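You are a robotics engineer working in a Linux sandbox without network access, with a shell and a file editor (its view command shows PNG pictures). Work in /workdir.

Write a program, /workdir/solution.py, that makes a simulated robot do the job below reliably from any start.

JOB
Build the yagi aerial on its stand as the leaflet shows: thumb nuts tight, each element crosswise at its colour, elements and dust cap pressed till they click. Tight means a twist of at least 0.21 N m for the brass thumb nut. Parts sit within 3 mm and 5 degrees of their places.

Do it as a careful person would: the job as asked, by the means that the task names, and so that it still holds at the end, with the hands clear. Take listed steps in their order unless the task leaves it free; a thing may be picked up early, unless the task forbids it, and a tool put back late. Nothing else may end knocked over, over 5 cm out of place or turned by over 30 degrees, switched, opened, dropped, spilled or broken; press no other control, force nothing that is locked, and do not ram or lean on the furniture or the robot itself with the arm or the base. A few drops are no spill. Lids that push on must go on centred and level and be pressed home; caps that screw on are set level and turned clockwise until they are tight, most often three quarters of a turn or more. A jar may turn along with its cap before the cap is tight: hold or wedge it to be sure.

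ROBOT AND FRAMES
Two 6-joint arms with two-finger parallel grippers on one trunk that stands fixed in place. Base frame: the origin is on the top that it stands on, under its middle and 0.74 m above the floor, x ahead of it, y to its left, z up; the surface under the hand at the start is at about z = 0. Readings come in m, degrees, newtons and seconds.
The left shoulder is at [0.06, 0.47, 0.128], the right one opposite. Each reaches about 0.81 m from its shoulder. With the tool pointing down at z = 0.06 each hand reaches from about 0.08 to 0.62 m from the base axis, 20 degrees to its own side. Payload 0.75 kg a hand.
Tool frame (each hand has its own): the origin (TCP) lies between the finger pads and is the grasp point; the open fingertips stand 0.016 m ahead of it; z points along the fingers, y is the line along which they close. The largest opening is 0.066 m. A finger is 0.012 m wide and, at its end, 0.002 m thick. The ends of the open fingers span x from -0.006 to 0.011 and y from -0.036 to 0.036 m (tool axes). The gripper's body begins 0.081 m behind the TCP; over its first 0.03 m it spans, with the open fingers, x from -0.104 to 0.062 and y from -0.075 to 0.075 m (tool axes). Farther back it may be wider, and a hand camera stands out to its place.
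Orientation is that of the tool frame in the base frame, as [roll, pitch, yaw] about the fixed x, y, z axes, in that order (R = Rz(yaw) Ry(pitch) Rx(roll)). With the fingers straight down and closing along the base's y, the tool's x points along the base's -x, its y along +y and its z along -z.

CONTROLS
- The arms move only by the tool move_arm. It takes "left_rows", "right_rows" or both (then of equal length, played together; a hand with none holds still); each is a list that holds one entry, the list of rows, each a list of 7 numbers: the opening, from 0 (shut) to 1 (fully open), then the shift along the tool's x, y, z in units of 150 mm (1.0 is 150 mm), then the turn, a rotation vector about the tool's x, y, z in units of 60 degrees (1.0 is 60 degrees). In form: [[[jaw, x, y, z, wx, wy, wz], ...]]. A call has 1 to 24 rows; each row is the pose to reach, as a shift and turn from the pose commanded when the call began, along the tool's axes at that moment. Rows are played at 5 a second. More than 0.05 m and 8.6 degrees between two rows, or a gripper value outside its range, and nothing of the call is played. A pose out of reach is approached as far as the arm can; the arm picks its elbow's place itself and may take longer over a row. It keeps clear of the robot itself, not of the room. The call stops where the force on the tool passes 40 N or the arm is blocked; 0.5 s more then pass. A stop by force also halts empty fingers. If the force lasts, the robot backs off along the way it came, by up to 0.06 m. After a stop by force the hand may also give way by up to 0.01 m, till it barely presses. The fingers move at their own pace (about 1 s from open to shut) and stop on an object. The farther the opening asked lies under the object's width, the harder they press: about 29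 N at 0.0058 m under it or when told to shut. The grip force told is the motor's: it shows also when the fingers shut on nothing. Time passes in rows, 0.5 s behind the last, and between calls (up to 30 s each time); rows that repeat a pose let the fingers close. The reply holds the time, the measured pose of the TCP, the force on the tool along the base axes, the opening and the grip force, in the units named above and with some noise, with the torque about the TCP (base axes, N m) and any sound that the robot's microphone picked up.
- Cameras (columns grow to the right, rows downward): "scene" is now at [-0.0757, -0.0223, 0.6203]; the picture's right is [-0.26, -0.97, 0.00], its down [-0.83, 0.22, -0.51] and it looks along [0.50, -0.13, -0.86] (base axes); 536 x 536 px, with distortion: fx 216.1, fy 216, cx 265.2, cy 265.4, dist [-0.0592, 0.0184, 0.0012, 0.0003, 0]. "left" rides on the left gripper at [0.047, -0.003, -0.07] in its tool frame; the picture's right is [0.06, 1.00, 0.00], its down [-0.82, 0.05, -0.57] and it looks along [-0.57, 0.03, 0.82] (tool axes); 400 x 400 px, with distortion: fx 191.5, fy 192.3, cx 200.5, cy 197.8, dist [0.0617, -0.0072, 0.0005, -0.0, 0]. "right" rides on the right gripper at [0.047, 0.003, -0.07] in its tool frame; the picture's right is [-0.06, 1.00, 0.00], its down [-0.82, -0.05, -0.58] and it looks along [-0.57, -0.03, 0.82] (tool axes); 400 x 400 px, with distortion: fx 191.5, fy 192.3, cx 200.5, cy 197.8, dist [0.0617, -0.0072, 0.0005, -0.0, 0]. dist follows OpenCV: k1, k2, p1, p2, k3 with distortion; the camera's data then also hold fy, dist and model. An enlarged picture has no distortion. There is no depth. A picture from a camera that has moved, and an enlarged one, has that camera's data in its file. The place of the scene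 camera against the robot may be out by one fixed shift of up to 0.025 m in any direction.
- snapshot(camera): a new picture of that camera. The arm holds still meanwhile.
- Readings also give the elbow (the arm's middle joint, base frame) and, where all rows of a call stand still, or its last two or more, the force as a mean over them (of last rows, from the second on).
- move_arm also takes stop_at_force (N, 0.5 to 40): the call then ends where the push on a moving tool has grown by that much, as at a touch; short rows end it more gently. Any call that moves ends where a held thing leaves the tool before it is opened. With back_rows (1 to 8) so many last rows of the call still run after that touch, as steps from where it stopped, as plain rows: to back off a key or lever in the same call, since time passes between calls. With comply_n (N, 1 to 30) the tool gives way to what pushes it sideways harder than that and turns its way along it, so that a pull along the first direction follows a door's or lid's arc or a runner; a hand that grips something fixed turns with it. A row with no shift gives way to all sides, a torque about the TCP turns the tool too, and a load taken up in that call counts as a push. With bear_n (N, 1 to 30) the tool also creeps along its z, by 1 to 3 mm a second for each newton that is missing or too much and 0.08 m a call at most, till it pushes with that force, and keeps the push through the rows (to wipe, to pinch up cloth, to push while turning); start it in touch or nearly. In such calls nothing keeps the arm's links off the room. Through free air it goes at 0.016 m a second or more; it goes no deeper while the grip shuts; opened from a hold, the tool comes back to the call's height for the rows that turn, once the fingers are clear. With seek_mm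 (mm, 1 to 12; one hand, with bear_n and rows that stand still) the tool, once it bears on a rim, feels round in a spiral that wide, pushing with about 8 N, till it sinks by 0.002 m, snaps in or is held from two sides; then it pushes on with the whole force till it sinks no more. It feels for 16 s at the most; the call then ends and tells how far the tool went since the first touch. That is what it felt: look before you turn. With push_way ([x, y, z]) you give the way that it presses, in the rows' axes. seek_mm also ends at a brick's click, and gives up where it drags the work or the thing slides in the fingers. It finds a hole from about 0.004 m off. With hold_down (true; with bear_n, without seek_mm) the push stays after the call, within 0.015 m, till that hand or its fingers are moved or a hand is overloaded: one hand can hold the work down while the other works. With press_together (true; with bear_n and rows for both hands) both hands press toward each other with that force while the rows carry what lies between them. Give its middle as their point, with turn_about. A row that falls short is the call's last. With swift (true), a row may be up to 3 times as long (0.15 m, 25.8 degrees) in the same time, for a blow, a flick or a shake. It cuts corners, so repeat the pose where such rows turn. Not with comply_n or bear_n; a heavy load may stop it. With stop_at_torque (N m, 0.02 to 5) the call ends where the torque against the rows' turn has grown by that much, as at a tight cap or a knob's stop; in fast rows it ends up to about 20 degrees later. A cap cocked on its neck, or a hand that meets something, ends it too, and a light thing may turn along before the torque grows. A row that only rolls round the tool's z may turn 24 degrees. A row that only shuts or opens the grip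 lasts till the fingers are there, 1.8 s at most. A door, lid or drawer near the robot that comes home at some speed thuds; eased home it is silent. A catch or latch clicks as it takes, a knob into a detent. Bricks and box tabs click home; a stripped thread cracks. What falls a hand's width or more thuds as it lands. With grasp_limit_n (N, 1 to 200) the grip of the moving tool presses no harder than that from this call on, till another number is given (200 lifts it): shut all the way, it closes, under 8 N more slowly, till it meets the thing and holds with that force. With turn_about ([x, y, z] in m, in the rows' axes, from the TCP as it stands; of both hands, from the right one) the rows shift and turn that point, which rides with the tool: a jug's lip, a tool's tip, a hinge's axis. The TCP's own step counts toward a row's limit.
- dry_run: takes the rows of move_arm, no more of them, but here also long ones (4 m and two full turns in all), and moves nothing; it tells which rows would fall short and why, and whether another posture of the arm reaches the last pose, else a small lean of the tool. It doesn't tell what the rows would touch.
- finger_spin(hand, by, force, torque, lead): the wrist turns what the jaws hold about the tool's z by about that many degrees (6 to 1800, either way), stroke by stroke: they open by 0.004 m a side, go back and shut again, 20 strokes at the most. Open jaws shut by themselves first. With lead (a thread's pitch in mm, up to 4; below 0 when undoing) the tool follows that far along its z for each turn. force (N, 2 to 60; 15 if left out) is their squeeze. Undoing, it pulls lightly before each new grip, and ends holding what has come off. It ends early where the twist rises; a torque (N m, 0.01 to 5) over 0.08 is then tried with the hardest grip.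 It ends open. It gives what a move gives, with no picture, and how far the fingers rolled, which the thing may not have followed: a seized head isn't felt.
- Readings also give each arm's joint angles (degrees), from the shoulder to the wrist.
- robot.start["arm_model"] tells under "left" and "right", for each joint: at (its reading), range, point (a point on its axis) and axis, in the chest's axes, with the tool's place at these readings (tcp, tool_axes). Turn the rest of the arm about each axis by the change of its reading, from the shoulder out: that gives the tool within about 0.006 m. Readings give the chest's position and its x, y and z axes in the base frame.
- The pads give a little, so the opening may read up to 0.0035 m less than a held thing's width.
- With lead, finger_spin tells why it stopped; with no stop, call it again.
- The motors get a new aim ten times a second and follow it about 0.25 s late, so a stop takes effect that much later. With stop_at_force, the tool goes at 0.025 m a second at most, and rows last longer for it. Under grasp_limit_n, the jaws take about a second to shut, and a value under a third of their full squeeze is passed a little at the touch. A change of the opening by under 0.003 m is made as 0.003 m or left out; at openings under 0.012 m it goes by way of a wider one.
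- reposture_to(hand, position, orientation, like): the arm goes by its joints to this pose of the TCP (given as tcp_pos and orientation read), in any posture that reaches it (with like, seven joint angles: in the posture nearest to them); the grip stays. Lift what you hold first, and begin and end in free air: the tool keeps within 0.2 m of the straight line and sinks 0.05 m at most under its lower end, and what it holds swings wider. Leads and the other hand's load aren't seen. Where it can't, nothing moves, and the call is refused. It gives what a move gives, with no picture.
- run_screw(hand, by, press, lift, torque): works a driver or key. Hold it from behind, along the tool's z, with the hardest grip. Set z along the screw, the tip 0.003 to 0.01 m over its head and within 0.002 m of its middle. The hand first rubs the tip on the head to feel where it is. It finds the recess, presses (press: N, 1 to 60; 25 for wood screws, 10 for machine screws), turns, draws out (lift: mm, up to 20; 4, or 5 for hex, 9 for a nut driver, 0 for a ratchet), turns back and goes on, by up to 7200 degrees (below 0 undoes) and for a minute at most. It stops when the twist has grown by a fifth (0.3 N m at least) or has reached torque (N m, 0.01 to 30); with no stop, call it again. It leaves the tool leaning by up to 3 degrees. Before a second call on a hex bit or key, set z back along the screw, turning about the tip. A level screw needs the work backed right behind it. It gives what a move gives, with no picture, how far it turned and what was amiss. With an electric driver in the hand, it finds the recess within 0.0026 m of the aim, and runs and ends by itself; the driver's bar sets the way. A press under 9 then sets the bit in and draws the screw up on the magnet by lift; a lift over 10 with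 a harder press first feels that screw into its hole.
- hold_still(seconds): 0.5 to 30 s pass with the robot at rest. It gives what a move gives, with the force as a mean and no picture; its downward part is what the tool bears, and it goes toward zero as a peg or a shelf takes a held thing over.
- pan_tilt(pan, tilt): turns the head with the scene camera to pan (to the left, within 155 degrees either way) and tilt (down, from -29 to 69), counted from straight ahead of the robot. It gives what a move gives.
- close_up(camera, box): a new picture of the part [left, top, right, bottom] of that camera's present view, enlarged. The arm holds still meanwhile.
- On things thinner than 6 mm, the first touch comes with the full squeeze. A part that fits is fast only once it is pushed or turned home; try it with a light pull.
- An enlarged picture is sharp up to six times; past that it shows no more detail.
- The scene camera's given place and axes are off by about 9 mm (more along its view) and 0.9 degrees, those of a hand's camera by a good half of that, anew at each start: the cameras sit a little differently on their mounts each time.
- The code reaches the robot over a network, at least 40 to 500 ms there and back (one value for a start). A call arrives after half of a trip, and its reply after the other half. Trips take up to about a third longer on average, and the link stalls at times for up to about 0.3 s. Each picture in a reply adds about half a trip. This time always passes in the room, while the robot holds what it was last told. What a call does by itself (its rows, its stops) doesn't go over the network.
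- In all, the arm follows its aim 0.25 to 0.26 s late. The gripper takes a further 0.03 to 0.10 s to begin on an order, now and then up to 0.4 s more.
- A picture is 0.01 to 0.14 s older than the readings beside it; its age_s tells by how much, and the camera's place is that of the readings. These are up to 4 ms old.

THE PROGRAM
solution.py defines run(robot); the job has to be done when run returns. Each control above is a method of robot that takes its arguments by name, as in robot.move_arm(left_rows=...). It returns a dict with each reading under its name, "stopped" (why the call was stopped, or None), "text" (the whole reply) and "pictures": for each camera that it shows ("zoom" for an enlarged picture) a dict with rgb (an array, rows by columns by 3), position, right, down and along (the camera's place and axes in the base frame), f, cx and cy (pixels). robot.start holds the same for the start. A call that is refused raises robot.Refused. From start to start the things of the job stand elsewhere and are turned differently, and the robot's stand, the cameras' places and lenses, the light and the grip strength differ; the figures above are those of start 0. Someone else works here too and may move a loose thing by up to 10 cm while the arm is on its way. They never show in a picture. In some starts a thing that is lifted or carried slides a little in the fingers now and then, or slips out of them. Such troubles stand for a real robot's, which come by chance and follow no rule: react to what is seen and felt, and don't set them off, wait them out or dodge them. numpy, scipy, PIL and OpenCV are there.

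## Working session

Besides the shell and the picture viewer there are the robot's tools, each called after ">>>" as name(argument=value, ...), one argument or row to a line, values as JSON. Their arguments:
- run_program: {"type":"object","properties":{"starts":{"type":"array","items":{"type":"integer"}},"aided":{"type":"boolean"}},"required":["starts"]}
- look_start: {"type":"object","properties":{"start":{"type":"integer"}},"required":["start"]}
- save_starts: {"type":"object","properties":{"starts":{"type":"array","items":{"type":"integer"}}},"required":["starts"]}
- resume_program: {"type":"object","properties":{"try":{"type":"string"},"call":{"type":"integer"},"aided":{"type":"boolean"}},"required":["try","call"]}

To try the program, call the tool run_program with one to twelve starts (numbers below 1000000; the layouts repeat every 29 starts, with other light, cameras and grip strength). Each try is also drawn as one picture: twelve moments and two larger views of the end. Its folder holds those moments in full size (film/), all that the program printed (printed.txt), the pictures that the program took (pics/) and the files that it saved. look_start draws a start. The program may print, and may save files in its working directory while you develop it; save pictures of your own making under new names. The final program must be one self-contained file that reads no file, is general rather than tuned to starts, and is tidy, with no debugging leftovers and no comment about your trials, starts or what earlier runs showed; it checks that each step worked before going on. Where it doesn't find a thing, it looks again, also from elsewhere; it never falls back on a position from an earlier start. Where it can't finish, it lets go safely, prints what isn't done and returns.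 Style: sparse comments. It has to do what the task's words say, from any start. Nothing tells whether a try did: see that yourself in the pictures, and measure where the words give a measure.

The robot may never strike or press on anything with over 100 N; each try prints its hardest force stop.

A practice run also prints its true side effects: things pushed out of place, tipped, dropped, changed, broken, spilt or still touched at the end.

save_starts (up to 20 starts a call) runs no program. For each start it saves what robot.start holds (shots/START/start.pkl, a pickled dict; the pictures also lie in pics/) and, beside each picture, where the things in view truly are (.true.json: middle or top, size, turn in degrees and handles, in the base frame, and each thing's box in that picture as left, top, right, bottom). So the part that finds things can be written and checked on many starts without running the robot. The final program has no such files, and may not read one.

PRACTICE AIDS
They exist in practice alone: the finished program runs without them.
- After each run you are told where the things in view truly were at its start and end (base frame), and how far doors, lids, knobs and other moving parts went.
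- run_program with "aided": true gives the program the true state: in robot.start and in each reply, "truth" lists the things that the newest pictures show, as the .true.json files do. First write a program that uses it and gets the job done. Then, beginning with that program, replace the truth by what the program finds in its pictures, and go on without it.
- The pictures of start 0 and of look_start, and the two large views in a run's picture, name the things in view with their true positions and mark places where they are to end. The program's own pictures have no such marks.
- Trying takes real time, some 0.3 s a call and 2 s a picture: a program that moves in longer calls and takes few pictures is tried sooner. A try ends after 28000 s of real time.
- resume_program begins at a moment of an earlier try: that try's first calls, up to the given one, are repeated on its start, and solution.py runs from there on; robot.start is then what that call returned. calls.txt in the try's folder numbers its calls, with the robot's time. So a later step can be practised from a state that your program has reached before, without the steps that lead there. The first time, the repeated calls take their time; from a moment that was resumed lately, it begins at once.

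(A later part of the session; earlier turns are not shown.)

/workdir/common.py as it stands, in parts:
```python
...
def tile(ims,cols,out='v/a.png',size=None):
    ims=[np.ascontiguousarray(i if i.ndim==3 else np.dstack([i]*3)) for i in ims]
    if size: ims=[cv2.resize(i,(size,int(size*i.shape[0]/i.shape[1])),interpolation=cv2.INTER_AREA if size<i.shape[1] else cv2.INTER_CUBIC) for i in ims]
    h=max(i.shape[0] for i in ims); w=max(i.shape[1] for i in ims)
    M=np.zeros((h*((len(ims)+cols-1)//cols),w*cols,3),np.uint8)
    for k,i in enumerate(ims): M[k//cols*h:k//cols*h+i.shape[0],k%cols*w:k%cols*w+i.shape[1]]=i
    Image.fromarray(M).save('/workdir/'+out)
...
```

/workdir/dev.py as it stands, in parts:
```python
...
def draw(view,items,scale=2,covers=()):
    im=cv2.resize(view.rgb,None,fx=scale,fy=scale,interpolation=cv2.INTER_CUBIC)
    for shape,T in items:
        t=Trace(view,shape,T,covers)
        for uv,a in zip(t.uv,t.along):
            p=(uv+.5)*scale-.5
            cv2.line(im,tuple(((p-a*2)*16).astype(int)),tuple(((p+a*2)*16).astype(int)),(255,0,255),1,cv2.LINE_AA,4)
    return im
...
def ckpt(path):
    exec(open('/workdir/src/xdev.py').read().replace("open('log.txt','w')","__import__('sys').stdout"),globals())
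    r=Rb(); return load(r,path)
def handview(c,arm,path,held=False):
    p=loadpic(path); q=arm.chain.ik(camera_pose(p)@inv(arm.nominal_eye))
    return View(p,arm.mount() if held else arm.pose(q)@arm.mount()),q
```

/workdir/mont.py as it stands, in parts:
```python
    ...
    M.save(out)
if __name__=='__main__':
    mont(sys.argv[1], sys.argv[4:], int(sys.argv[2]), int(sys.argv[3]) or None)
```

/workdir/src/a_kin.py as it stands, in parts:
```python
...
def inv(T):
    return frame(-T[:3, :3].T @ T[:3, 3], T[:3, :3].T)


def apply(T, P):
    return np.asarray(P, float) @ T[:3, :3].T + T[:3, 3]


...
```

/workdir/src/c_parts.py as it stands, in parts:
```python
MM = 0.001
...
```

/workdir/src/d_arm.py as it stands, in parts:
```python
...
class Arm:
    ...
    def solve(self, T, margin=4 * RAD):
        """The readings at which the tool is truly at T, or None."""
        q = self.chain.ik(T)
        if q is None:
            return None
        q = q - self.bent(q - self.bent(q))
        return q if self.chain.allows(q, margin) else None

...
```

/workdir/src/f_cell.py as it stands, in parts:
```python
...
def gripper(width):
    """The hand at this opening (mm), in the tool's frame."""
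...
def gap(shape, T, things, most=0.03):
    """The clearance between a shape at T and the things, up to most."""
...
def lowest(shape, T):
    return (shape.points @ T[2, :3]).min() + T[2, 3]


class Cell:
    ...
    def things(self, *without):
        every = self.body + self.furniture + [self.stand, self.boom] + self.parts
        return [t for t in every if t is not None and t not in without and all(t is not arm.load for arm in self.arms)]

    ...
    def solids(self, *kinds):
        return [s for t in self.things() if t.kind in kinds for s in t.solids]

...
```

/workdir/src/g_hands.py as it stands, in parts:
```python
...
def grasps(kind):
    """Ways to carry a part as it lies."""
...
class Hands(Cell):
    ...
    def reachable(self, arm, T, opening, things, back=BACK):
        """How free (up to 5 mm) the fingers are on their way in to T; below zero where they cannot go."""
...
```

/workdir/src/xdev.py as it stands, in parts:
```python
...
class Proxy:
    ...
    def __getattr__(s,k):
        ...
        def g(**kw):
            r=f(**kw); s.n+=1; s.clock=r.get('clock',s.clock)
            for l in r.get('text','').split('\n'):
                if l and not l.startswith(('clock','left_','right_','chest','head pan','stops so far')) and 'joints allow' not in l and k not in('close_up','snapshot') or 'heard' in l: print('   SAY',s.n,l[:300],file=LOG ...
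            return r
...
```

```bash
cd /workdir; cat pics.py common.py dev.py | head -120; ls runs/035_start6/pics | head -5; sed -n 200,213p runs/035_start6/calls.txt | cut -c1-150
```

```text
from common import *
import sys
d=sys.argv[1] if len(sys.argv)>1 and '/' in sys.argv[1] else last()
a,b=[int(x) for x in sys.argv[-2:]]
F=[f for f in sorted(glob.glob(d+'/pics/*_zoom.png'),key=lambda f:int(f.split('/')[-1].split('_')[0])) if Image.open(f).size[0]==400][a:b]
ims=[np.array(Image.open(f).convert('RGB')) for f in F]
for im,f in zip(ims,F): cv2.putText(im,f.split('/')[-1][:4],(5,25),0,.8,(255,0,255),2)
tile(ims,4,size=400)
import numpy as np, cv2, pickle, json
def project(p, P):
    P=np.asarray(P,float); d=P-p['position']
    z=d@p['along']; x=d@p['right']/z; y=d@p['down']/z
    if 'dist' in p:
        k1,k2,p1,p2,k3=p['dist']; r=x*x+y*y; g=1+r*(k1+r*(k2+r*k3))
        x,y=x*g+2*p1*x*y+p2*(r+2*x*x), y*g+p1*(r+2*y*y)+2*p2*x*y
    return np.stack([p['cx']+p['f']*x,p['cy']+p.get('fy',p['f'])*y],-1)
def ortho(p,z=0,x0=0.0,x1=0.75,y0=-0.8,y1=0.8,res=0.002):
    xs=np.arange(x1,x0,-res); ys=np.arange(y1,y0,-res)
    X,Y=np.meshgrid(xs,ys,indexing='ij')
    uv=project(p,np.stack([X,Y,X*0+z],-1)).astype(np.float32)
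    return cv2.remap(p['rgb'],uv[...,0],uv[...,1],cv2.INTER_CUBIC)
def start(s): return pickle.load(open(f'/workdir/shots/{s}/start.pkl','rb'))
from PIL import Image
import glob
def tile(ims,cols,out='v/a.png',size=None):
    ims=[np.ascontiguousarray(i if i.ndim==3 else np.dstack([i]*3)) for i in ims]
    if size: ims=[cv2.resize(i,(size,int(size*i.shape[0]/i.shape[1])),interpolation=cv2.INTER_AREA if size<i.shape[1] else cv2.INTER_CUBIC) for i in ims]
    h=max(i.shape[0] for i in ims); w=max(i.shape[1] for i in ims)
    M=np.zeros((h*((len(ims)+cols-1)//cols),w*cols,3),np.uint8)
    for k,i in enumerate(ims): M[k//cols*h:k//cols*h+i.shape[0],k%cols*w:k%cols*w+i.shape[1]]=i
    Image.fromarray(M).save('/workdir/'+out)
def last(): return sorted(glob.glob('/workdir/runs/*'))[-1]
np.set_printoptions(precision=2,suppress=True,linewidth=170)
def loadpic(path):
    p={k:(np.array(v) if isinstance(v,list) else v) for k,v in json.load(open(path+'.json')).items()}
    p['rgb']=np.array(Image.open(path+'.png').convert('RGB')); return p
def hit(p,uv,z):
    uv=np.array(uv,float); d=p['along']+np.outer((uv[...,0]-p['cx'])/p['f'],p['right'])+np.outer((uv[...,1]-p['cy'])/p['f'],p['down'])
    return p['position']+d*((z-p['position'][2])/d[:,2])[:,None]
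from common import *
import os,time
for f in sorted(os.path.basename(p)[:-3] for p in glob.glob('/workdir/src/[a-m]_*.py')): exec(open(f'/workdir/src/{f}.py').read())
def draw(view,items,scale=2,covers=()):
    im=cv2.resize(view.rgb,None,fx=scale,fy=scale,interpolation=cv2.INTER_CUBIC)
    for shape,T in items:
        t=Trace(view,shape,T,covers)
        for uv,a in zip(t.uv,t.along):
            p=(uv+.5)*scale-.5
            cv2.line(im,tuple(((p-a*2)*16).astype(int)),tuple(((p+a*2)*16).astype(int)),(255,0,255),1,cv2.LINE_AA,4)
    return im
def fit_dims(items,builder,D,names,rounds=(6,4,3),prior=None,sig=1.5):
    """items: list of [view,T,extraD]"""
    import inspect
    D={**{k:p.default for k,p in inspect.signature(builder).parameters.items() if k in names},**D}
    for reach in rounds:
        tr=[]
        for it in items:
            sh=builder(**{**D,**it[2]}); it[1]=fit_shape([it[0]],sh,it[1],doubt(.03,4) if prior is None else prior,reaches=(reach,)).T
            t=Trace(it[0],sh,it[1]); t.search(reach); tr.append(t)
        n=len(names); N=n+6*len(items)
        H=np.zeros((N,N)); g=np.zeros(N)
        for k,(it,t) in enumerate(zip(items,tr)):
            miss,w,J=t.misses(it[1],reach*.4); eye=apply(inv(it[1]),it[0].eye)
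            Jd=np.zeros((len(miss),n))
            for j,nm in enumerate(names):
                P,_,_,_,idx=builder(**{**D,**it[2],nm:D[nm]+1e-3}).seen(eye)
                m={i:p for i,p in zip(idx,P)}; P2=np.array([m.get(i,p) for i,p in zip(t.index,t.P)])
                dd=(P2-t.P)/1e-3; dd[np.linalg.norm(dd,axis=1)>.005]=0
                Jd[:,j]=((dd@it[1][:3,:3].T)*J[:,:3]).sum(1)
            F=np.zeros((len(miss),N)); F[:,:n]=Jd; F[:,n+6*k:n+6*k+6]=J
            H+=(F*w[:,None]).T@F; g+=F.T@(w*miss)
            H[n+6*k:n+6*k+6,n+6*k:n+6*k+6]+=doubt(.03,4)
        H[:n,:n]+=np.eye(n)/sig**2
        x=np.linalg.solve(H,g)
        for j,nm in enumerate(names): D[nm]+=x[j]
        for k,it in enumerate(items): it[1]=nudged(it[1],x[n+6*k:n+6*k+6])
    sd=np.sqrt(np.diag(np.linalg.inv(H)))
    print({nm:(round(float(D[nm]),2),round(float(sd[j]),2)) for j,nm in enumerate(names)})
    return D
class Rb: pass
def ckpt(path):
    exec(open('/workdir/src/xdev.py').read().replace("open('log.txt','w')","__import__('sys').stdout"),globals())
    r=Rb(); return load(r,path)
def handview(c,arm,path,held=False):
    p=loadpic(path); q=arm.chain.ik(camera_pose(p)@inv(arm.nominal_eye))
    return View(p,arm.mount() if held else arm.pose(q)@arm.mount()),q
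000_left.json
000_left.png
000_right.json
000_right.png
000_scene.json
200 325.1 s close_up
201 326.8 s move_arm
202 328.3 s move_arm
203 329.5 s move_arm
204 330.6 s move_arm
205 334.8 s move_arm
206 335.1 s close_up
207 338.9 s move_arm
208 340.1 s move_arm
209 340.3 s close_up
210 346.6 s move_arm
211 348.5 s move_arm
212 348.8 s close_up
213 350.3 s move_arm
```

```bash
cd /workdir; cat > cp.py <<'E'
from common import *
import sys,os
def picmap(d):
    calls=[int(l.split()[0]) for l in open(d+'/calls.txt') if l.split() and l.split()[0].isdigit() and l.split()[-1] in('close_up','snapshot')]
    F=sorted([f for f in glob.glob(d+'/pics/*.png') if not os.path.basename(f).startswith('000_')],key=lambda f:int(f.split('/')[-1].split('_')[0]))
    return dict(zip(calls[len(calls)-len(F):],[f[:-4] for f in F]))
if __name__=='__main__':
    d='runs/'+sys.argv[1]; M=picmap(d); want=[]
    for a in sys.argv[2:]:
        lo,hi=(a.split('-')*2)[:2]; want+=[c for c in M if int(lo)<=c<=int(hi)]
    ims=[cv2.resize(np.array(Image.open(M[c]+'.png').convert('RGB')),(400,400),interpolation=cv2.INTER_AREA) for c in want]
    for im,c in zip(ims,want): cv2.putText(im,str(c),(5,25),0,.8,(255,0,255),2)
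    tile(ims,min(4,len(ims)),size=400 if len(ims)<=8 else 300); print(want)
E
python3 cp.py 035_start6 199-222
```

```text
[199, 200, 206, 209, 212, 215, 217, 219, 221]
```

View /workdir/v/a.png

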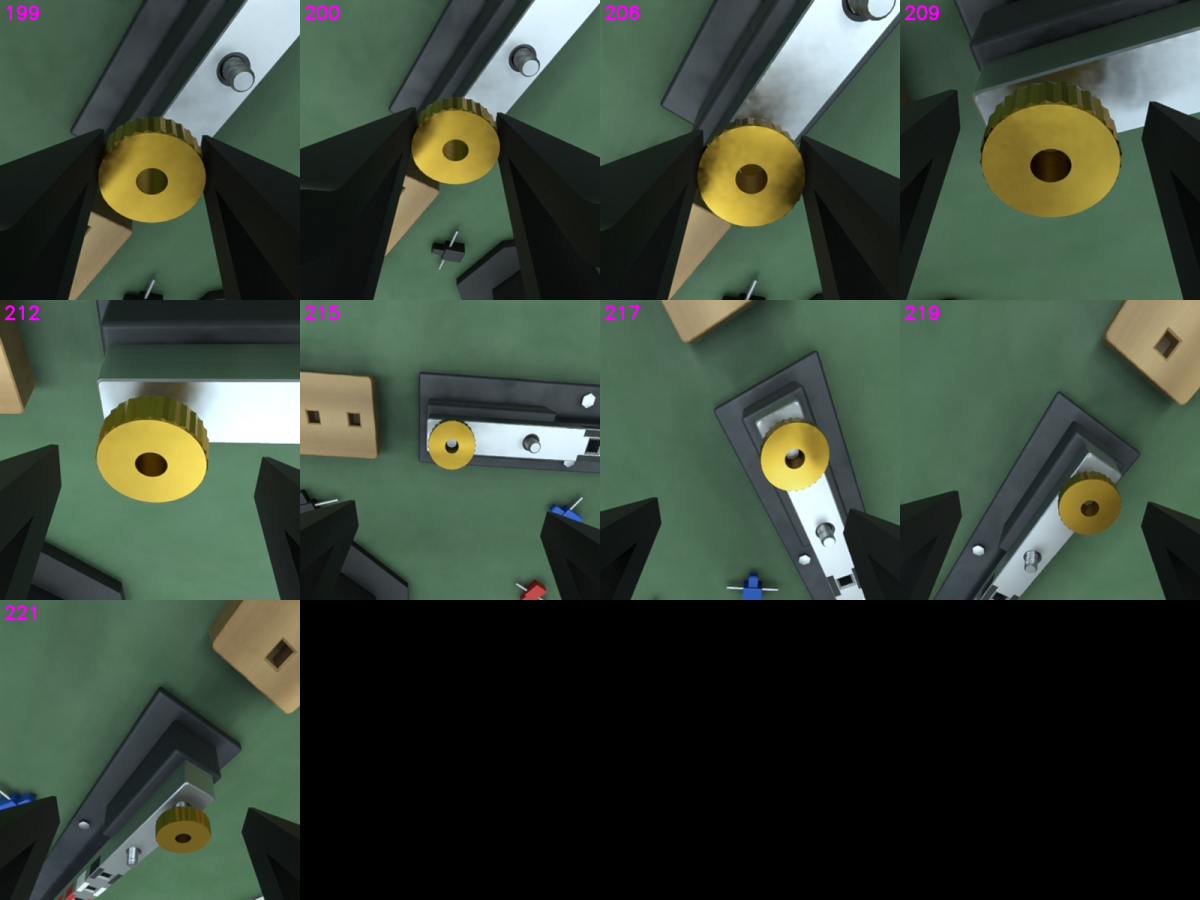

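```bash
cd /workdir; grep -nE "site (blue|red|yellow|white|black|nut|cap)|restage" runs/035_start4/log.txt | head -30 | cut -c1-170; sed -n 484,487p runs/035_start4/log.txt; python3 - <<'E'
from dev import *
for ck in ('s0','s3','fail'):
    c=ckpt(f'runs/035_start4/ck_{ck}.pkl'); 
    for t in c.parts:
        if not t.built and np.linalg.norm(t.middle[:2]-[.248,.218])<.05: print(ck,t.kind,t.sure,apply(inv(c.stand.T),t.middle)*1e3,'\n',(inv(c.stand.T)@t.T)[:3,:3])
print([(t.kind,t.lo,t.hi) for t in c.furniture])
E
python3 cp.py 035_start4 76-85
```

```text
26:[85] site nut [343.03 262.7    7.45] easy True
27:[89] site nut [334.77 157.91   7.18] easy True
28:[93] site yellow [ 352.89 -333.12    6.38] easy True
29:[93] site blue [ 130.39 -214.25    5.96] easy True
30:[93] site red [ 143.25 -332.33    5.65] easy True
31:[95] site blue [ 335.71 -221.04    5.16] easy True
32:[95] site red [337.62  39.62   7.31] easy True
33:[97] site yellow [166.92 -30.85   5.18] easy True
34:[97] site blue [244.56 226.21   7.09] easy False
35:[97] site blue [ 222.14 -135.39   13.38] easy False
36:[97] restage blue right width 0.033 open 0.047 from [ 222.14 -135.39   13.38] to [ 163.66 -115.      6.  ]
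43:[116] site white [233.48  74.75  18.18] easy False
44:[116] restage white right width 0.024 open 0.038 from [233.48  74.75  18.18] to [325.   -31.34   8.  ]
71:[184] site nut [343.03 262.7    7.45] easy True
72:[184] site nut [334.77 157.91   7.18] easy True
73:[184] site yellow [ 352.89 -333.12    6.38] easy True
74:[184] site blue [ 130.39 -214.25    5.96] easy True
75:[184] site red [ 143.25 -332.33    5.65] easy True
76:[184] site blue [ 335.71 -221.04    5.16] easy True
77:[184] site red [337.62  39.62   7.31] easy True
78:[184] site blue [ 154.57 -120.25    6.  ] easy True
79:[184] site white [330.25 -40.43   8.  ] easy True
80:[184] site yellow [166.92 -30.85   5.18] easy True
81:[184] site blue [244.56 226.21   7.09] easy False
162:[406] restage black left width 0.018 open 0.032 from [422.23 394.24   8.04] to [355. 170.   6.]
229:[526] restage red right width 0.033 open 0.047 from [ 143.25 -332.33    5.65] to [325.   -31.34   6.  ]
235:[538] restage red right width 0.033 open 0.047 from [ 143.4  -332.15    2.9 ] to [325.   -31.34   6.  ]
261:[587] restage red left width 0.018 open 0.032 from [120.22 348.21   4.  ] to [325.    48.66   6.  ]
288:[634] restage yellow right width 0.033 open 0.047 from [166.92 -30.85   5.18] to [ 355. -130.    6.]
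361:[755] restage yellow left width 0.018 open 0.032 from [358.83 518.95   5.39] to [325.   -31.34   6.  ]
[947] STEP 18 press in element 13 (blue)
[947] fetch blue [244.56 226.21   7.09] cost 9
[947] TROUBLE no way to move the blue part
[947] fetch blue [244.56 226.21   7.09] cost 9
s0 blue True [-45.45   7.15   7.  ] 
 [[ 0.18  0.32 -0.93]
 [ 0.07 -0.95 -0.31]
 [-0.98 -0.01 -0.19]]
s3 blue True [-45.45   7.15   7.  ] 
 [[ 0.18  0.32 -0.93]
 [ 0.07 -0.95 -0.31]
 [-0.98 -0.01 -0.19]]
fail blue True [-45.45   7.15   7.  ] 
 [[ 0.18  0.32 -0.93]
 [ 0.07 -0.95 -0.31]
 [-0.98 -0.01 -0.19]]
[('furniture', array([ 0.5 , -0.19,  0.  ]), array([0.71, 0.24, 0.27])), ('furniture', array([ 0.57,  0.39, -0.  ]), array([0.91, 0.62, 0.11])), ('furniture', array([0.21, 0.24, 0.  ]), array([0.27, 0.43, 0.02])), ('furniture', array([ 0.21, -0.55,  0.  ]), array([ 0.27, -0.33,  0.02])), ('furniture', array([ 0.57, -0.67,  0.  ]), array([ 0.92, -0.48,  0.11]))]
[76, 78, 83, 85]
```

View /workdir/v/a.png

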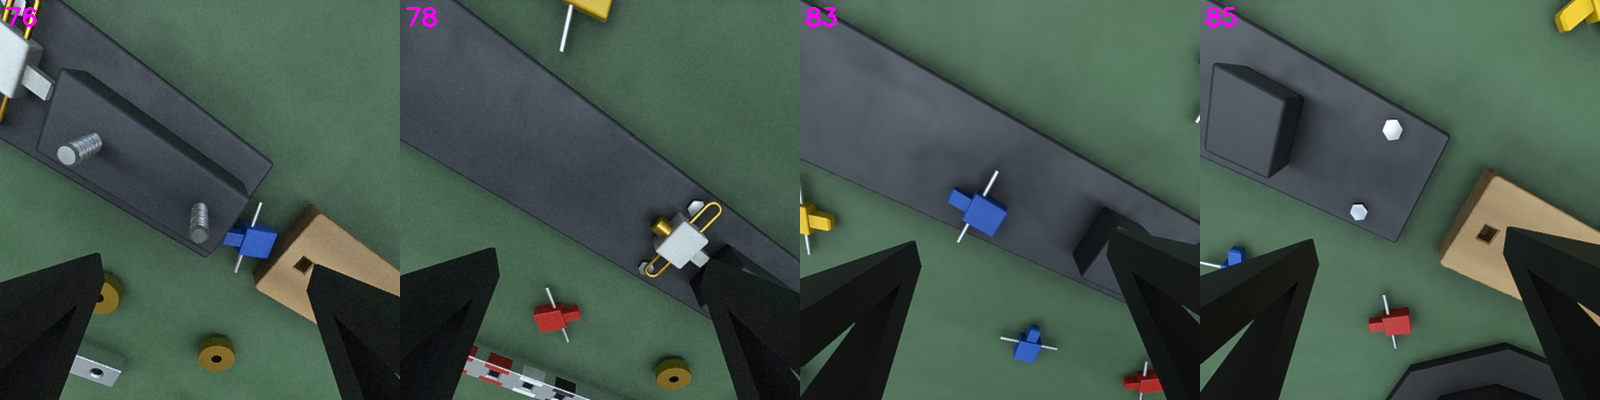

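```bash
cd /workdir; python3 - <<'E'
from dev import *
from cp import picmap
c=ckpt('runs/035_start4/ck_s0.pkl')
p=[t for t in c.parts if np.linalg.norm(t.middle[:2]-[.248,.218])<.03][0]
print(apply(inv(c.stand.T),c.furniture[2].solids[0].corners)*1e3)
R=[]
for g in grasps('blue'):
  for arm in c.arms:
    for sp in (14,9,6):
        T=p.T@g.T; op=g.width+sp*MM
        if arm.solve(T) is None: continue
        hand=gripper(round(op/MM/2)*2)
        R.append((round(c.reachable(arm,T,op,c.things(p))*1e3,1),arm.hand,sp,g.width,round(g.cost,1),round(lowest(hand,T)*1e3,1),[round(gap(hand,T,[t],.01)*1e3,1) for t in (c.stand,c.furniture[2])]))
R.sort(key=lambda r:-min(r[-1]+[r[-2]+1]))
for r in R[:10]: print(r)
M=picmap('runs/035_start4')
v,q=handview(c,c.arms[0],M[76])
tile([draw(v,[(c.furniture[2].shape,c.furniture[2].T),(c.stand.shape,c.stand.T),(p.shape,p.T)])],1)
E
sed -n '/^def find_furniture/,/^def blobs/p' src/e_see.py
```

```text
[[ -59.56   29.35   -0.  ]
 [ -59.56   29.35   20.  ]
 [ -59.75  -30.65   -0.  ]
 [ -59.75  -30.65   20.  ]
 [-251.56   29.96   -0.  ]
 [-251.56   29.96   20.  ]
 [-251.75  -30.04   -0.  ]
 [-251.75  -30.04   20.  ]]
(-1000.0, 'left', 9, 0.018000000000000002, 1.3, np.float64(6.2), [np.float64(1.3), np.float64(-0.3)])
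(-1000.0, 'left', 6, 0.018000000000000002, 1.3, np.float64(6.2), [np.float64(1.3), np.float64(-0.3)])
(-1000.0, 'left', 6, 0.018000000000000002, 1.3, np.float64(6.2), [np.float64(5.2), np.float64(-1.0)])
(-1000.0, 'left', 9, 0.018000000000000002, 1.3, np.float64(6.2), [np.float64(4.6), np.float64(-1.4)])
(-1000.0, 'left', 14, 0.018000000000000002, 1.3, np.float64(6.2), [np.float64(1.3), np.float64(-1.5)])
(-1000.0, 'left', 14, 0.018000000000000002, 1.3, np.float64(6.2), [np.float64(4.5), np.float64(-1.6)])
(-1000.0, 'left', 9, 0.018000000000000002, 0.8, np.float64(4.3), [10.0, np.float64(-2.5)])
(-1000.0, 'left', 14, 0.018000000000000002, 0.8, np.float64(4.3), [10.0, np.float64(-2.7)])
(-1000.0, 'left', 14, 0.018000000000000002, 0.8, np.float64(4.3), [10.0, np.float64(-2.7)])
(-1000.0, 'left', 9, 0.018000000000000002, 0.8, np.float64(4.3), [10.0, np.float64(-3.3)])
def find_furniture(views, hidden):
    """The leaflet, the cartons and the wooden blocks, as (shape, pose)."""
    found = []
    plan = Plan(views, ['white'], 0.0, (0.3, 0), 1.5, 0.003, hidden)
    for outline in plan.patches(0, 0.012):
        hull = cv2.approxPolyDP(cv2.convexHull(outline), 0.008, True)[:, 0].astype(float)
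        sides = [pair for pair in zip(hull, np.roll(hull, 1, 0)) if np.linalg.norm(pair[0] - pair[1]) > 0.2]
        a, b = sorted(min(sides or [hull[:2]], key=lambda pair: pair[0][0] + pair[1][0]), key=lambda p: p[1])
        shape, half = Shape(0), max(np.linalg.norm(b - a), 0.42) / 2 + 0.004
        shape.solids = [Solid([[x, y, z] for x, z in ((-0.004, 0), (0.2, 0), (0.08, 0.27), (0.11, 0.27)) for y in (-half, half)])]
        found.append((shape, frame([*(a + b) / 2, 0], rz(heading(b - a) - math.pi / 2))))
    plan = Plan(views, ['wood'], 0.015, (0.3, 0), 1.36, 0.002, hidden)
    for outline in plan.patches(0, 0.004):
        centre, size, angle = cv2.minAreaRect(outline)
        T = frame([*centre, 0], rz((angle + (90 if size[0] < size[1] else 0)) * RAD))
        if outline[:, 0].max() > BENCH[1] + 0.08:
            shape = Shape(0)
            shape.solids = [block([outline[:, 0].min() + 0.005, outline[:, 1].min(), 0], [0.9, outline[:, 1].max(), 0.11])]
            found.append((shape, np.eye(4)))
        else:
            shapes = [box_shape(length, 0.06, 0.02) for length in (0.192, 0.224)]
            fit, shape = max(((fit_long(views, s, [T], doubt((0.01, 0.01, 0.003), (1, 1, 3))), s) for s in shapes), key=lambda f: f[0].score)
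            found.append((shape, frame([*fit.T[:2, 3], 0], rz(heading(fit.T[:, 0])))))
    return found


def blobs(view, hidden):
```

View /workdir/v/a.png

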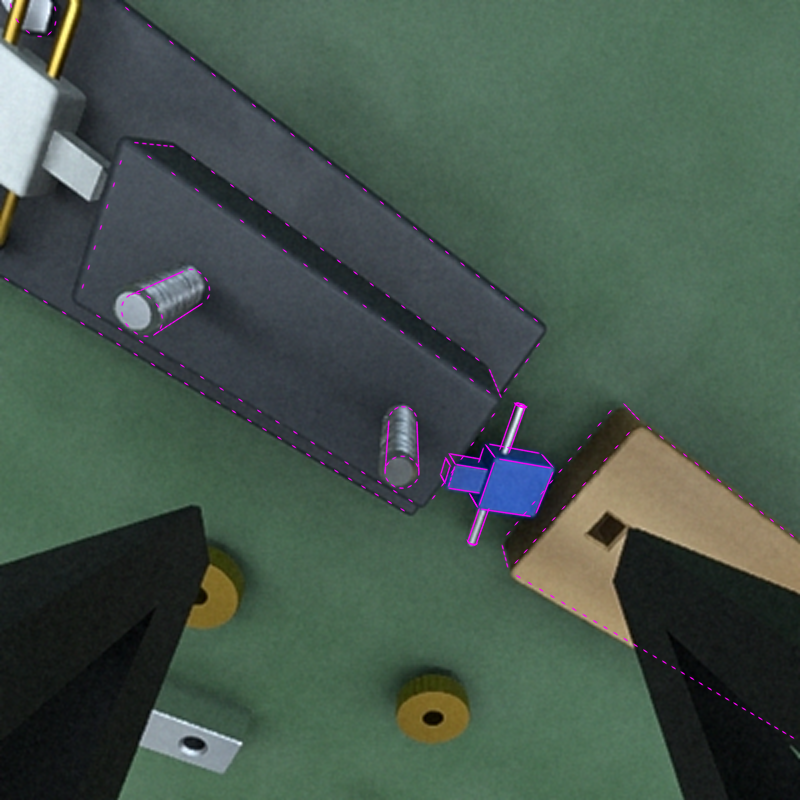

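```bash
cd /workdir; cat ed.py; grep -l "left the tool" runs/*/log.txt; sed -n '/^class Shape/,/^def prism/p' src/b_fit.py
```

```text
def sub(f,a,b,n=1):
    f='/workdir/src/'+f; s=open(f).read(); assert s.count(a)>=1,(f,a); open(f,'w').write(s.replace(a,b) if n==0 else s.replace(a,b,n))
def cut(f,a,b,new):
    """replace from marker a up to (not including) marker b; b=None: to the end"""
    f='/workdir/src/'+f; s=open(f).read(); i=s.index(a); j=len(s) if b is None else s.index(b,i+1); open(f,'w').write(s[:i]+new+s[j:])
runs/035_start0/log.txt
runs/035_start2/log.txt
runs/035_start5/log.txt
class Shape:
    """Edge samples and convex bodies of a rigid part, in its own frame."""

    def __init__(self, step):
        self.step, self.rows, self.solids, self.table = step, [], [], None

    def edge(self, a, b, n1, n2, r=0.0, side=0, weight=1.0, count=None, dark=(0, 0, 0)):
        a, b = np.array(a, float), np.array(b, float)
        count = count or max(2, round(np.linalg.norm(b - a) / self.step))
        for t in (np.arange(count) + 0.75) / (count + 0.5):
            self.rows.append([*(a + t * (b - a)), *unit(b - a), *n1, *n2, *dark, r, side, weight])

    def box(self, lo, hi, r=0.0, top=True, bottom=True, weight=1.0):
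        self.solids.append(block(lo, hi))
        ends = np.array([np.add(lo, r), np.subtract(hi, r)])
        axes = np.eye(3)
        for k in range(3):
            i, j = (k + 1) % 3, (k + 2) % 3
            for si in (0, 1):
                for sj in (0, 1):
                    level = si if i == 2 else sj if j == 2 else None
                    if (level == 1 and not top) or (level == 0 and not bottom):
                        continue
                    a, b = ends[0].copy(), ends[1].copy()
                    a[i] = b[i] = ends[si, i]
                    a[j] = b[j] = ends[sj, j]
                    self.edge(a, b, axes[i] * (2 * si - 1), axes[j] * (2 * sj - 1), r, weight=weight)

    def ring(self, centre, axis, radius, lean=0.0, count=16, weight=1.0, dark=False):
        """The rim of a face that looks along axis; lean is the slope of the wall beside it (radius < 0: a hole)."""
        u, v = across(axis)
        for a in np.arange(count) * 2 * math.pi / count:
            out = u * math.cos(a) + v * math.sin(a)
            wall = unit(out * np.sign(radius) + lean * np.asarray(axis))
            self.rows.append([*(centre + out * abs(radius)), *np.cross(axis, out), *axis, *wall, *(-out * dark), 0, 0, weight])

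    def rod(self, a, b, r, ends=(True, True), count=8, weight=1.0):
        a, b = np.array(a, float), np.array(b, float)
        axis = unit(b - a)
        for side in (-1, 1):
            self.edge(a, b, axis, axis, r, side, weight)
        for p, n, shown in ((a, -axis, ends[0]), (b, axis, ends[1])):
            if shown:
                self.ring(p, n, r, count=count, weight=weight)
        u, v = across(axis)
        rim = [r * (u * math.cos(t) + v * math.sin(t)) for t in np.arange(10) * math.pi / 5]
        self.solids.append(Solid([p + d for p in (a, b) for d in rim]))

    def points(self):
        """Points along the edges of the solids, for tests of clearance."""
        P = np.vstack([np.array(self.rows).reshape(-1, 18)[:, :3]] + [solid.corners for solid in self.solids])
        return P[np.unique(np.floor(P / 0.002), axis=0, return_index=True)[1]]

    def seen(self, eye):
        """Points, tangents, outward normals (zero off the outline) and weights of the edges seen from eye."""
        if self.table is None:
            self.table = np.array(self.rows)
        P, tangent, n1, n2 = (self.table[:, k:k + 3] for k in (0, 3, 6, 9))
        r, side, weight = self.table[:, 15:].T
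        v = eye - P
        v /= np.linalg.norm(v, axis=1)[:, None]
        f1, f2 = (n1 * v).sum(1), (n2 * v).sum(1)
        outline = ((f1 > 0.1) != (f2 > 0.1)) | (side != 0)
        out = np.cross(tangent, v)
        facing = np.linalg.norm(out, axis=1)
        out /= facing[:, None] + 1e-9
        mid = n1 + n2
        mid /= np.linalg.norm(mid, axis=1)[:, None] + 1e-9
        out *= np.where(side != 0, side, np.sign((out * mid).sum(1)))[:, None]
        P = P + r[:, None] * np.where(outline[:, None], out, mid)
        keep = np.flatnonzero(((f1 > 0.1) | (f2 > 0.1) | (side != 0)) & (facing > 0.25))
        for solid in self.solids:
            keep = keep[~solid.hides(eye, P[keep], -0.0005)]
        return P[keep], tangent[keep], (out * outline[:, None])[keep], weight[keep], keep


class Trace:
    """The edges of a shape as one view should show them."""

    def __init__(self, view, shape, T, covers=()):
        P, tangent, out, weight, index = shape.seen(apply(inv(T), view.eye))
        W = apply(T, P)
        keep = np.flatnonzero(view.inside(view.project(W)) & ((W - view.eye) @ view.pose[:3, 2] > 0.015))
        for solid in covers:
            keep = keep[~solid.hides(view.eye, W[keep], 0.0008)]
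        self.view, self.P, self.weight, self.index = view, P[keep], weight[keep], index[keep]
        W, out = W[keep], out[keep] @ T[:3, :3].T
        self.uv = view.project(W)
        d = view.project(W + 1e-4 * tangent[keep] @ T[:3, :3].T) - self.uv
        self.along = d / (np.linalg.norm(d, axis=1)[:, None] + 1e-12)
        self.normal = self.along[:, ::-1] * [1, -1]
        self.outline = out.any(1)
        flip = ((view.project(W + 1e-4 * out) - self.uv) * self.normal).sum(1) < 0
        self.normal[flip] *= -1
        dark = shape.table[self.index, 12:15] @ T[:3, :3].T
        self.dark = np.sign(((view.project(W + 1e-4 * dark) - self.uv) * self.normal).sum(1)) * dark.any(1)

    def search(self, reach, paint=None):
        """Keeps the three strongest steps of colour across each edge."""
        s = np.arange(-reach - 2, reach + 3.0)
        line = self.uv[:, None] + s[None, :, None] * self.normal[:, None]
        profile = sum(self.view.sample(line + k * self.along[:, None]) for k in (-1.5, 0, 1.5)) / 3
        step = np.linalg.norm(profile[:, 2:] - profile[:, :-2], axis=2)
        a, b, c = step[:, :-2], step[:, 1:-1], step[:, 2:]
        power = np.where((b > a) & (b >= c) & (b > 3), b / (b + 14), 0)
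        power *= (0.3 + 0.7 * b / (b.max(1, keepdims=True) + 1e-6))
        if self.dark.any():
            grey = np.log(profile.mean(2) + 12)
            fall = (grey[:, :-4] - grey[:, 4:]) * self.dark[:, None]
            power *= np.where(self.dark[:, None] != 0, np.clip(fall / (fall.max(1, keepdims=True) + 0.1), 0, 1) ** 2 * 1.2, 1)
        if paint is not None:
            drop = self.view.sample(line - 2.5 * self.normal[:, None], paint) - self.view.sample(line + 2.5 * self.normal[:, None], paint)
            power *= np.where(self.outline[:, None], 1 + 0.9 * drop[:, 2:-2], 1)
        place = s[2:-2] + 0.5 * (a - c) / np.minimum(a - 2 * b + c, -1e-6)
        best = np.argsort(-power, axis=1)[:, :3]
        self.power = np.take_along_axis(power, best, 1)
        self.found = np.where(self.power > 0, np.take_along_axis(place, best, 1), 0) + (self.uv * self.normal).sum(1)[:, None]

    def misses(self, T, spread):
        """Weighted distances (px) to the matched steps, and their slope with the pose."""
        view, W = self.view, apply(T, self.P)
        Q = (W - view.eye) @ view.pose[:3, :3]
        n = Q[:, :2] / Q[:, 2:]
        d = self.found - ((view.c + view.f * n) * self.normal).sum(1)[:, None]
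        w = self.power * np.exp(-0.5 * (d / spread) ** 2)
        total = w.sum(1)
        miss = (w * d).sum(1) / (total + 1e-9)
        g = (np.c_[self.normal, -(n * self.normal).sum(1)] * (view.f / Q[:, 2:])) @ view.pose[:3, :3].T
        return miss, total / (total + 0.15) * self.weight, np.c_[g, np.cross(W - T[:3, 3], g)]


class Fit:
    def __init__(self, T, info, score, count):
        self.T, self.info, self.score, self.count = T, info, score, count


def doubt(shift, turn, R=None):
    """Information matrix of a pose known to shift (m) and turn (degrees), along the axes R."""
    info = np.diag(np.r_[np.broadcast_to(shift, 3), np.broadcast_to(turn, 3) * RAD] ** -2.0)
    if R is not None:
        B = np.kron(np.eye(2), R)
        info = B @ info @ B.T
    return info


def about(info, origin, point):
    """The same information, for turns about another point."""
    A = np.eye(6)
    A[:3, 3:] = np.cross(np.eye(3), point - origin)
    return A.T @ info @ A


def fit_shape(views, shape, T, prior, covers=(), reaches=(12, 7, 4), paint=None, anchor=None):
    """Moves the shape until its edges lie on those of the pictures."""
    anchor = T if anchor is None else anchor
    for reach in reaches:
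        traces = [t for t in (Trace(v, shape, T, covers) for v in views) if len(t.P) > 3]
        if not traces:
            return Fit(T, np.zeros((6, 6)), 0.0, 0)
        for t in traces:
            t.search(reach, paint)
        for spread in (0.55 * reach, 0.4 * reach, 0.3 * reach, 0.25 * reach):
            miss, w, J = (np.concatenate(x) for x in zip(*(t.misses(T, spread) for t in traces)))
            scaled = w / (4 * max(spread, 1.0) ** 2)
            info = (J * scaled[:, None]).T @ J
            T = nudged(T, np.linalg.solve(info + prior, J.T @ (scaled * miss) + prior @ between(T, anchor)))
    return Fit(T, info, w.sum() / sum(t.weight.sum() for t in traces), len(w))


def slide(view, shape, T, reach, covers=(), stride=2):
    """Shifts the shape across the view to where most of its edges meet steps of colour."""
    t = Trace(view, shape, T, covers)
    if len(t.P) < 8:
        return T, 0.0
    pick = np.linspace(0, len(t.P) - 1, min(len(t.P), 200)).astype(int)
    reach = int(min(max(reach, stride), 148)) // stride * stride
    tensor, votes = view.tensor(stride), 0
    for (u, v), (a, b), w in zip(t.uv[pick].round().astype(int) + 150 - reach, t.normal[pick], t.weight[pick]):
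        patch = tensor[v:v + 2 * reach + 1:stride, u:u + 2 * reach + 1:stride]
        votes = votes + patch @ np.array([w * (a * a - 0.3), 2 * w * a * b, w * (b * b - 0.3)], np.float32)
    v, u = np.unravel_index(np.argmax(votes), votes.shape)
    depth = np.median((apply(T, t.P) - view.eye) @ view.pose[:3, 2])
    step = (np.array([u, v]) * stride - reach) * depth / view.f
    return shifted(T, view.pose[:3, :2] @ step), votes[v, u] / t.weight[pick].sum()


def best_fit(view, shape, guesses, reach, prior, covers=(), keep=3, reaches=(10, 6, 4), paint=None):
    """Slides each guess by up to reach (px) and fits the most promising ones."""
    slid = sorted((slide(view, shape, T, reach, covers, 3 if reach > 40 else 2 if reach > 9 else 1) for T in guesses), key=lambda s: -s[1])
    return max((fit_shape([view], shape, T, prior, covers, reaches, paint) for T, _ in slid[:keep]), key=lambda fit: fit.score)


def prism(centre, radius, low, high, sides=12):
```

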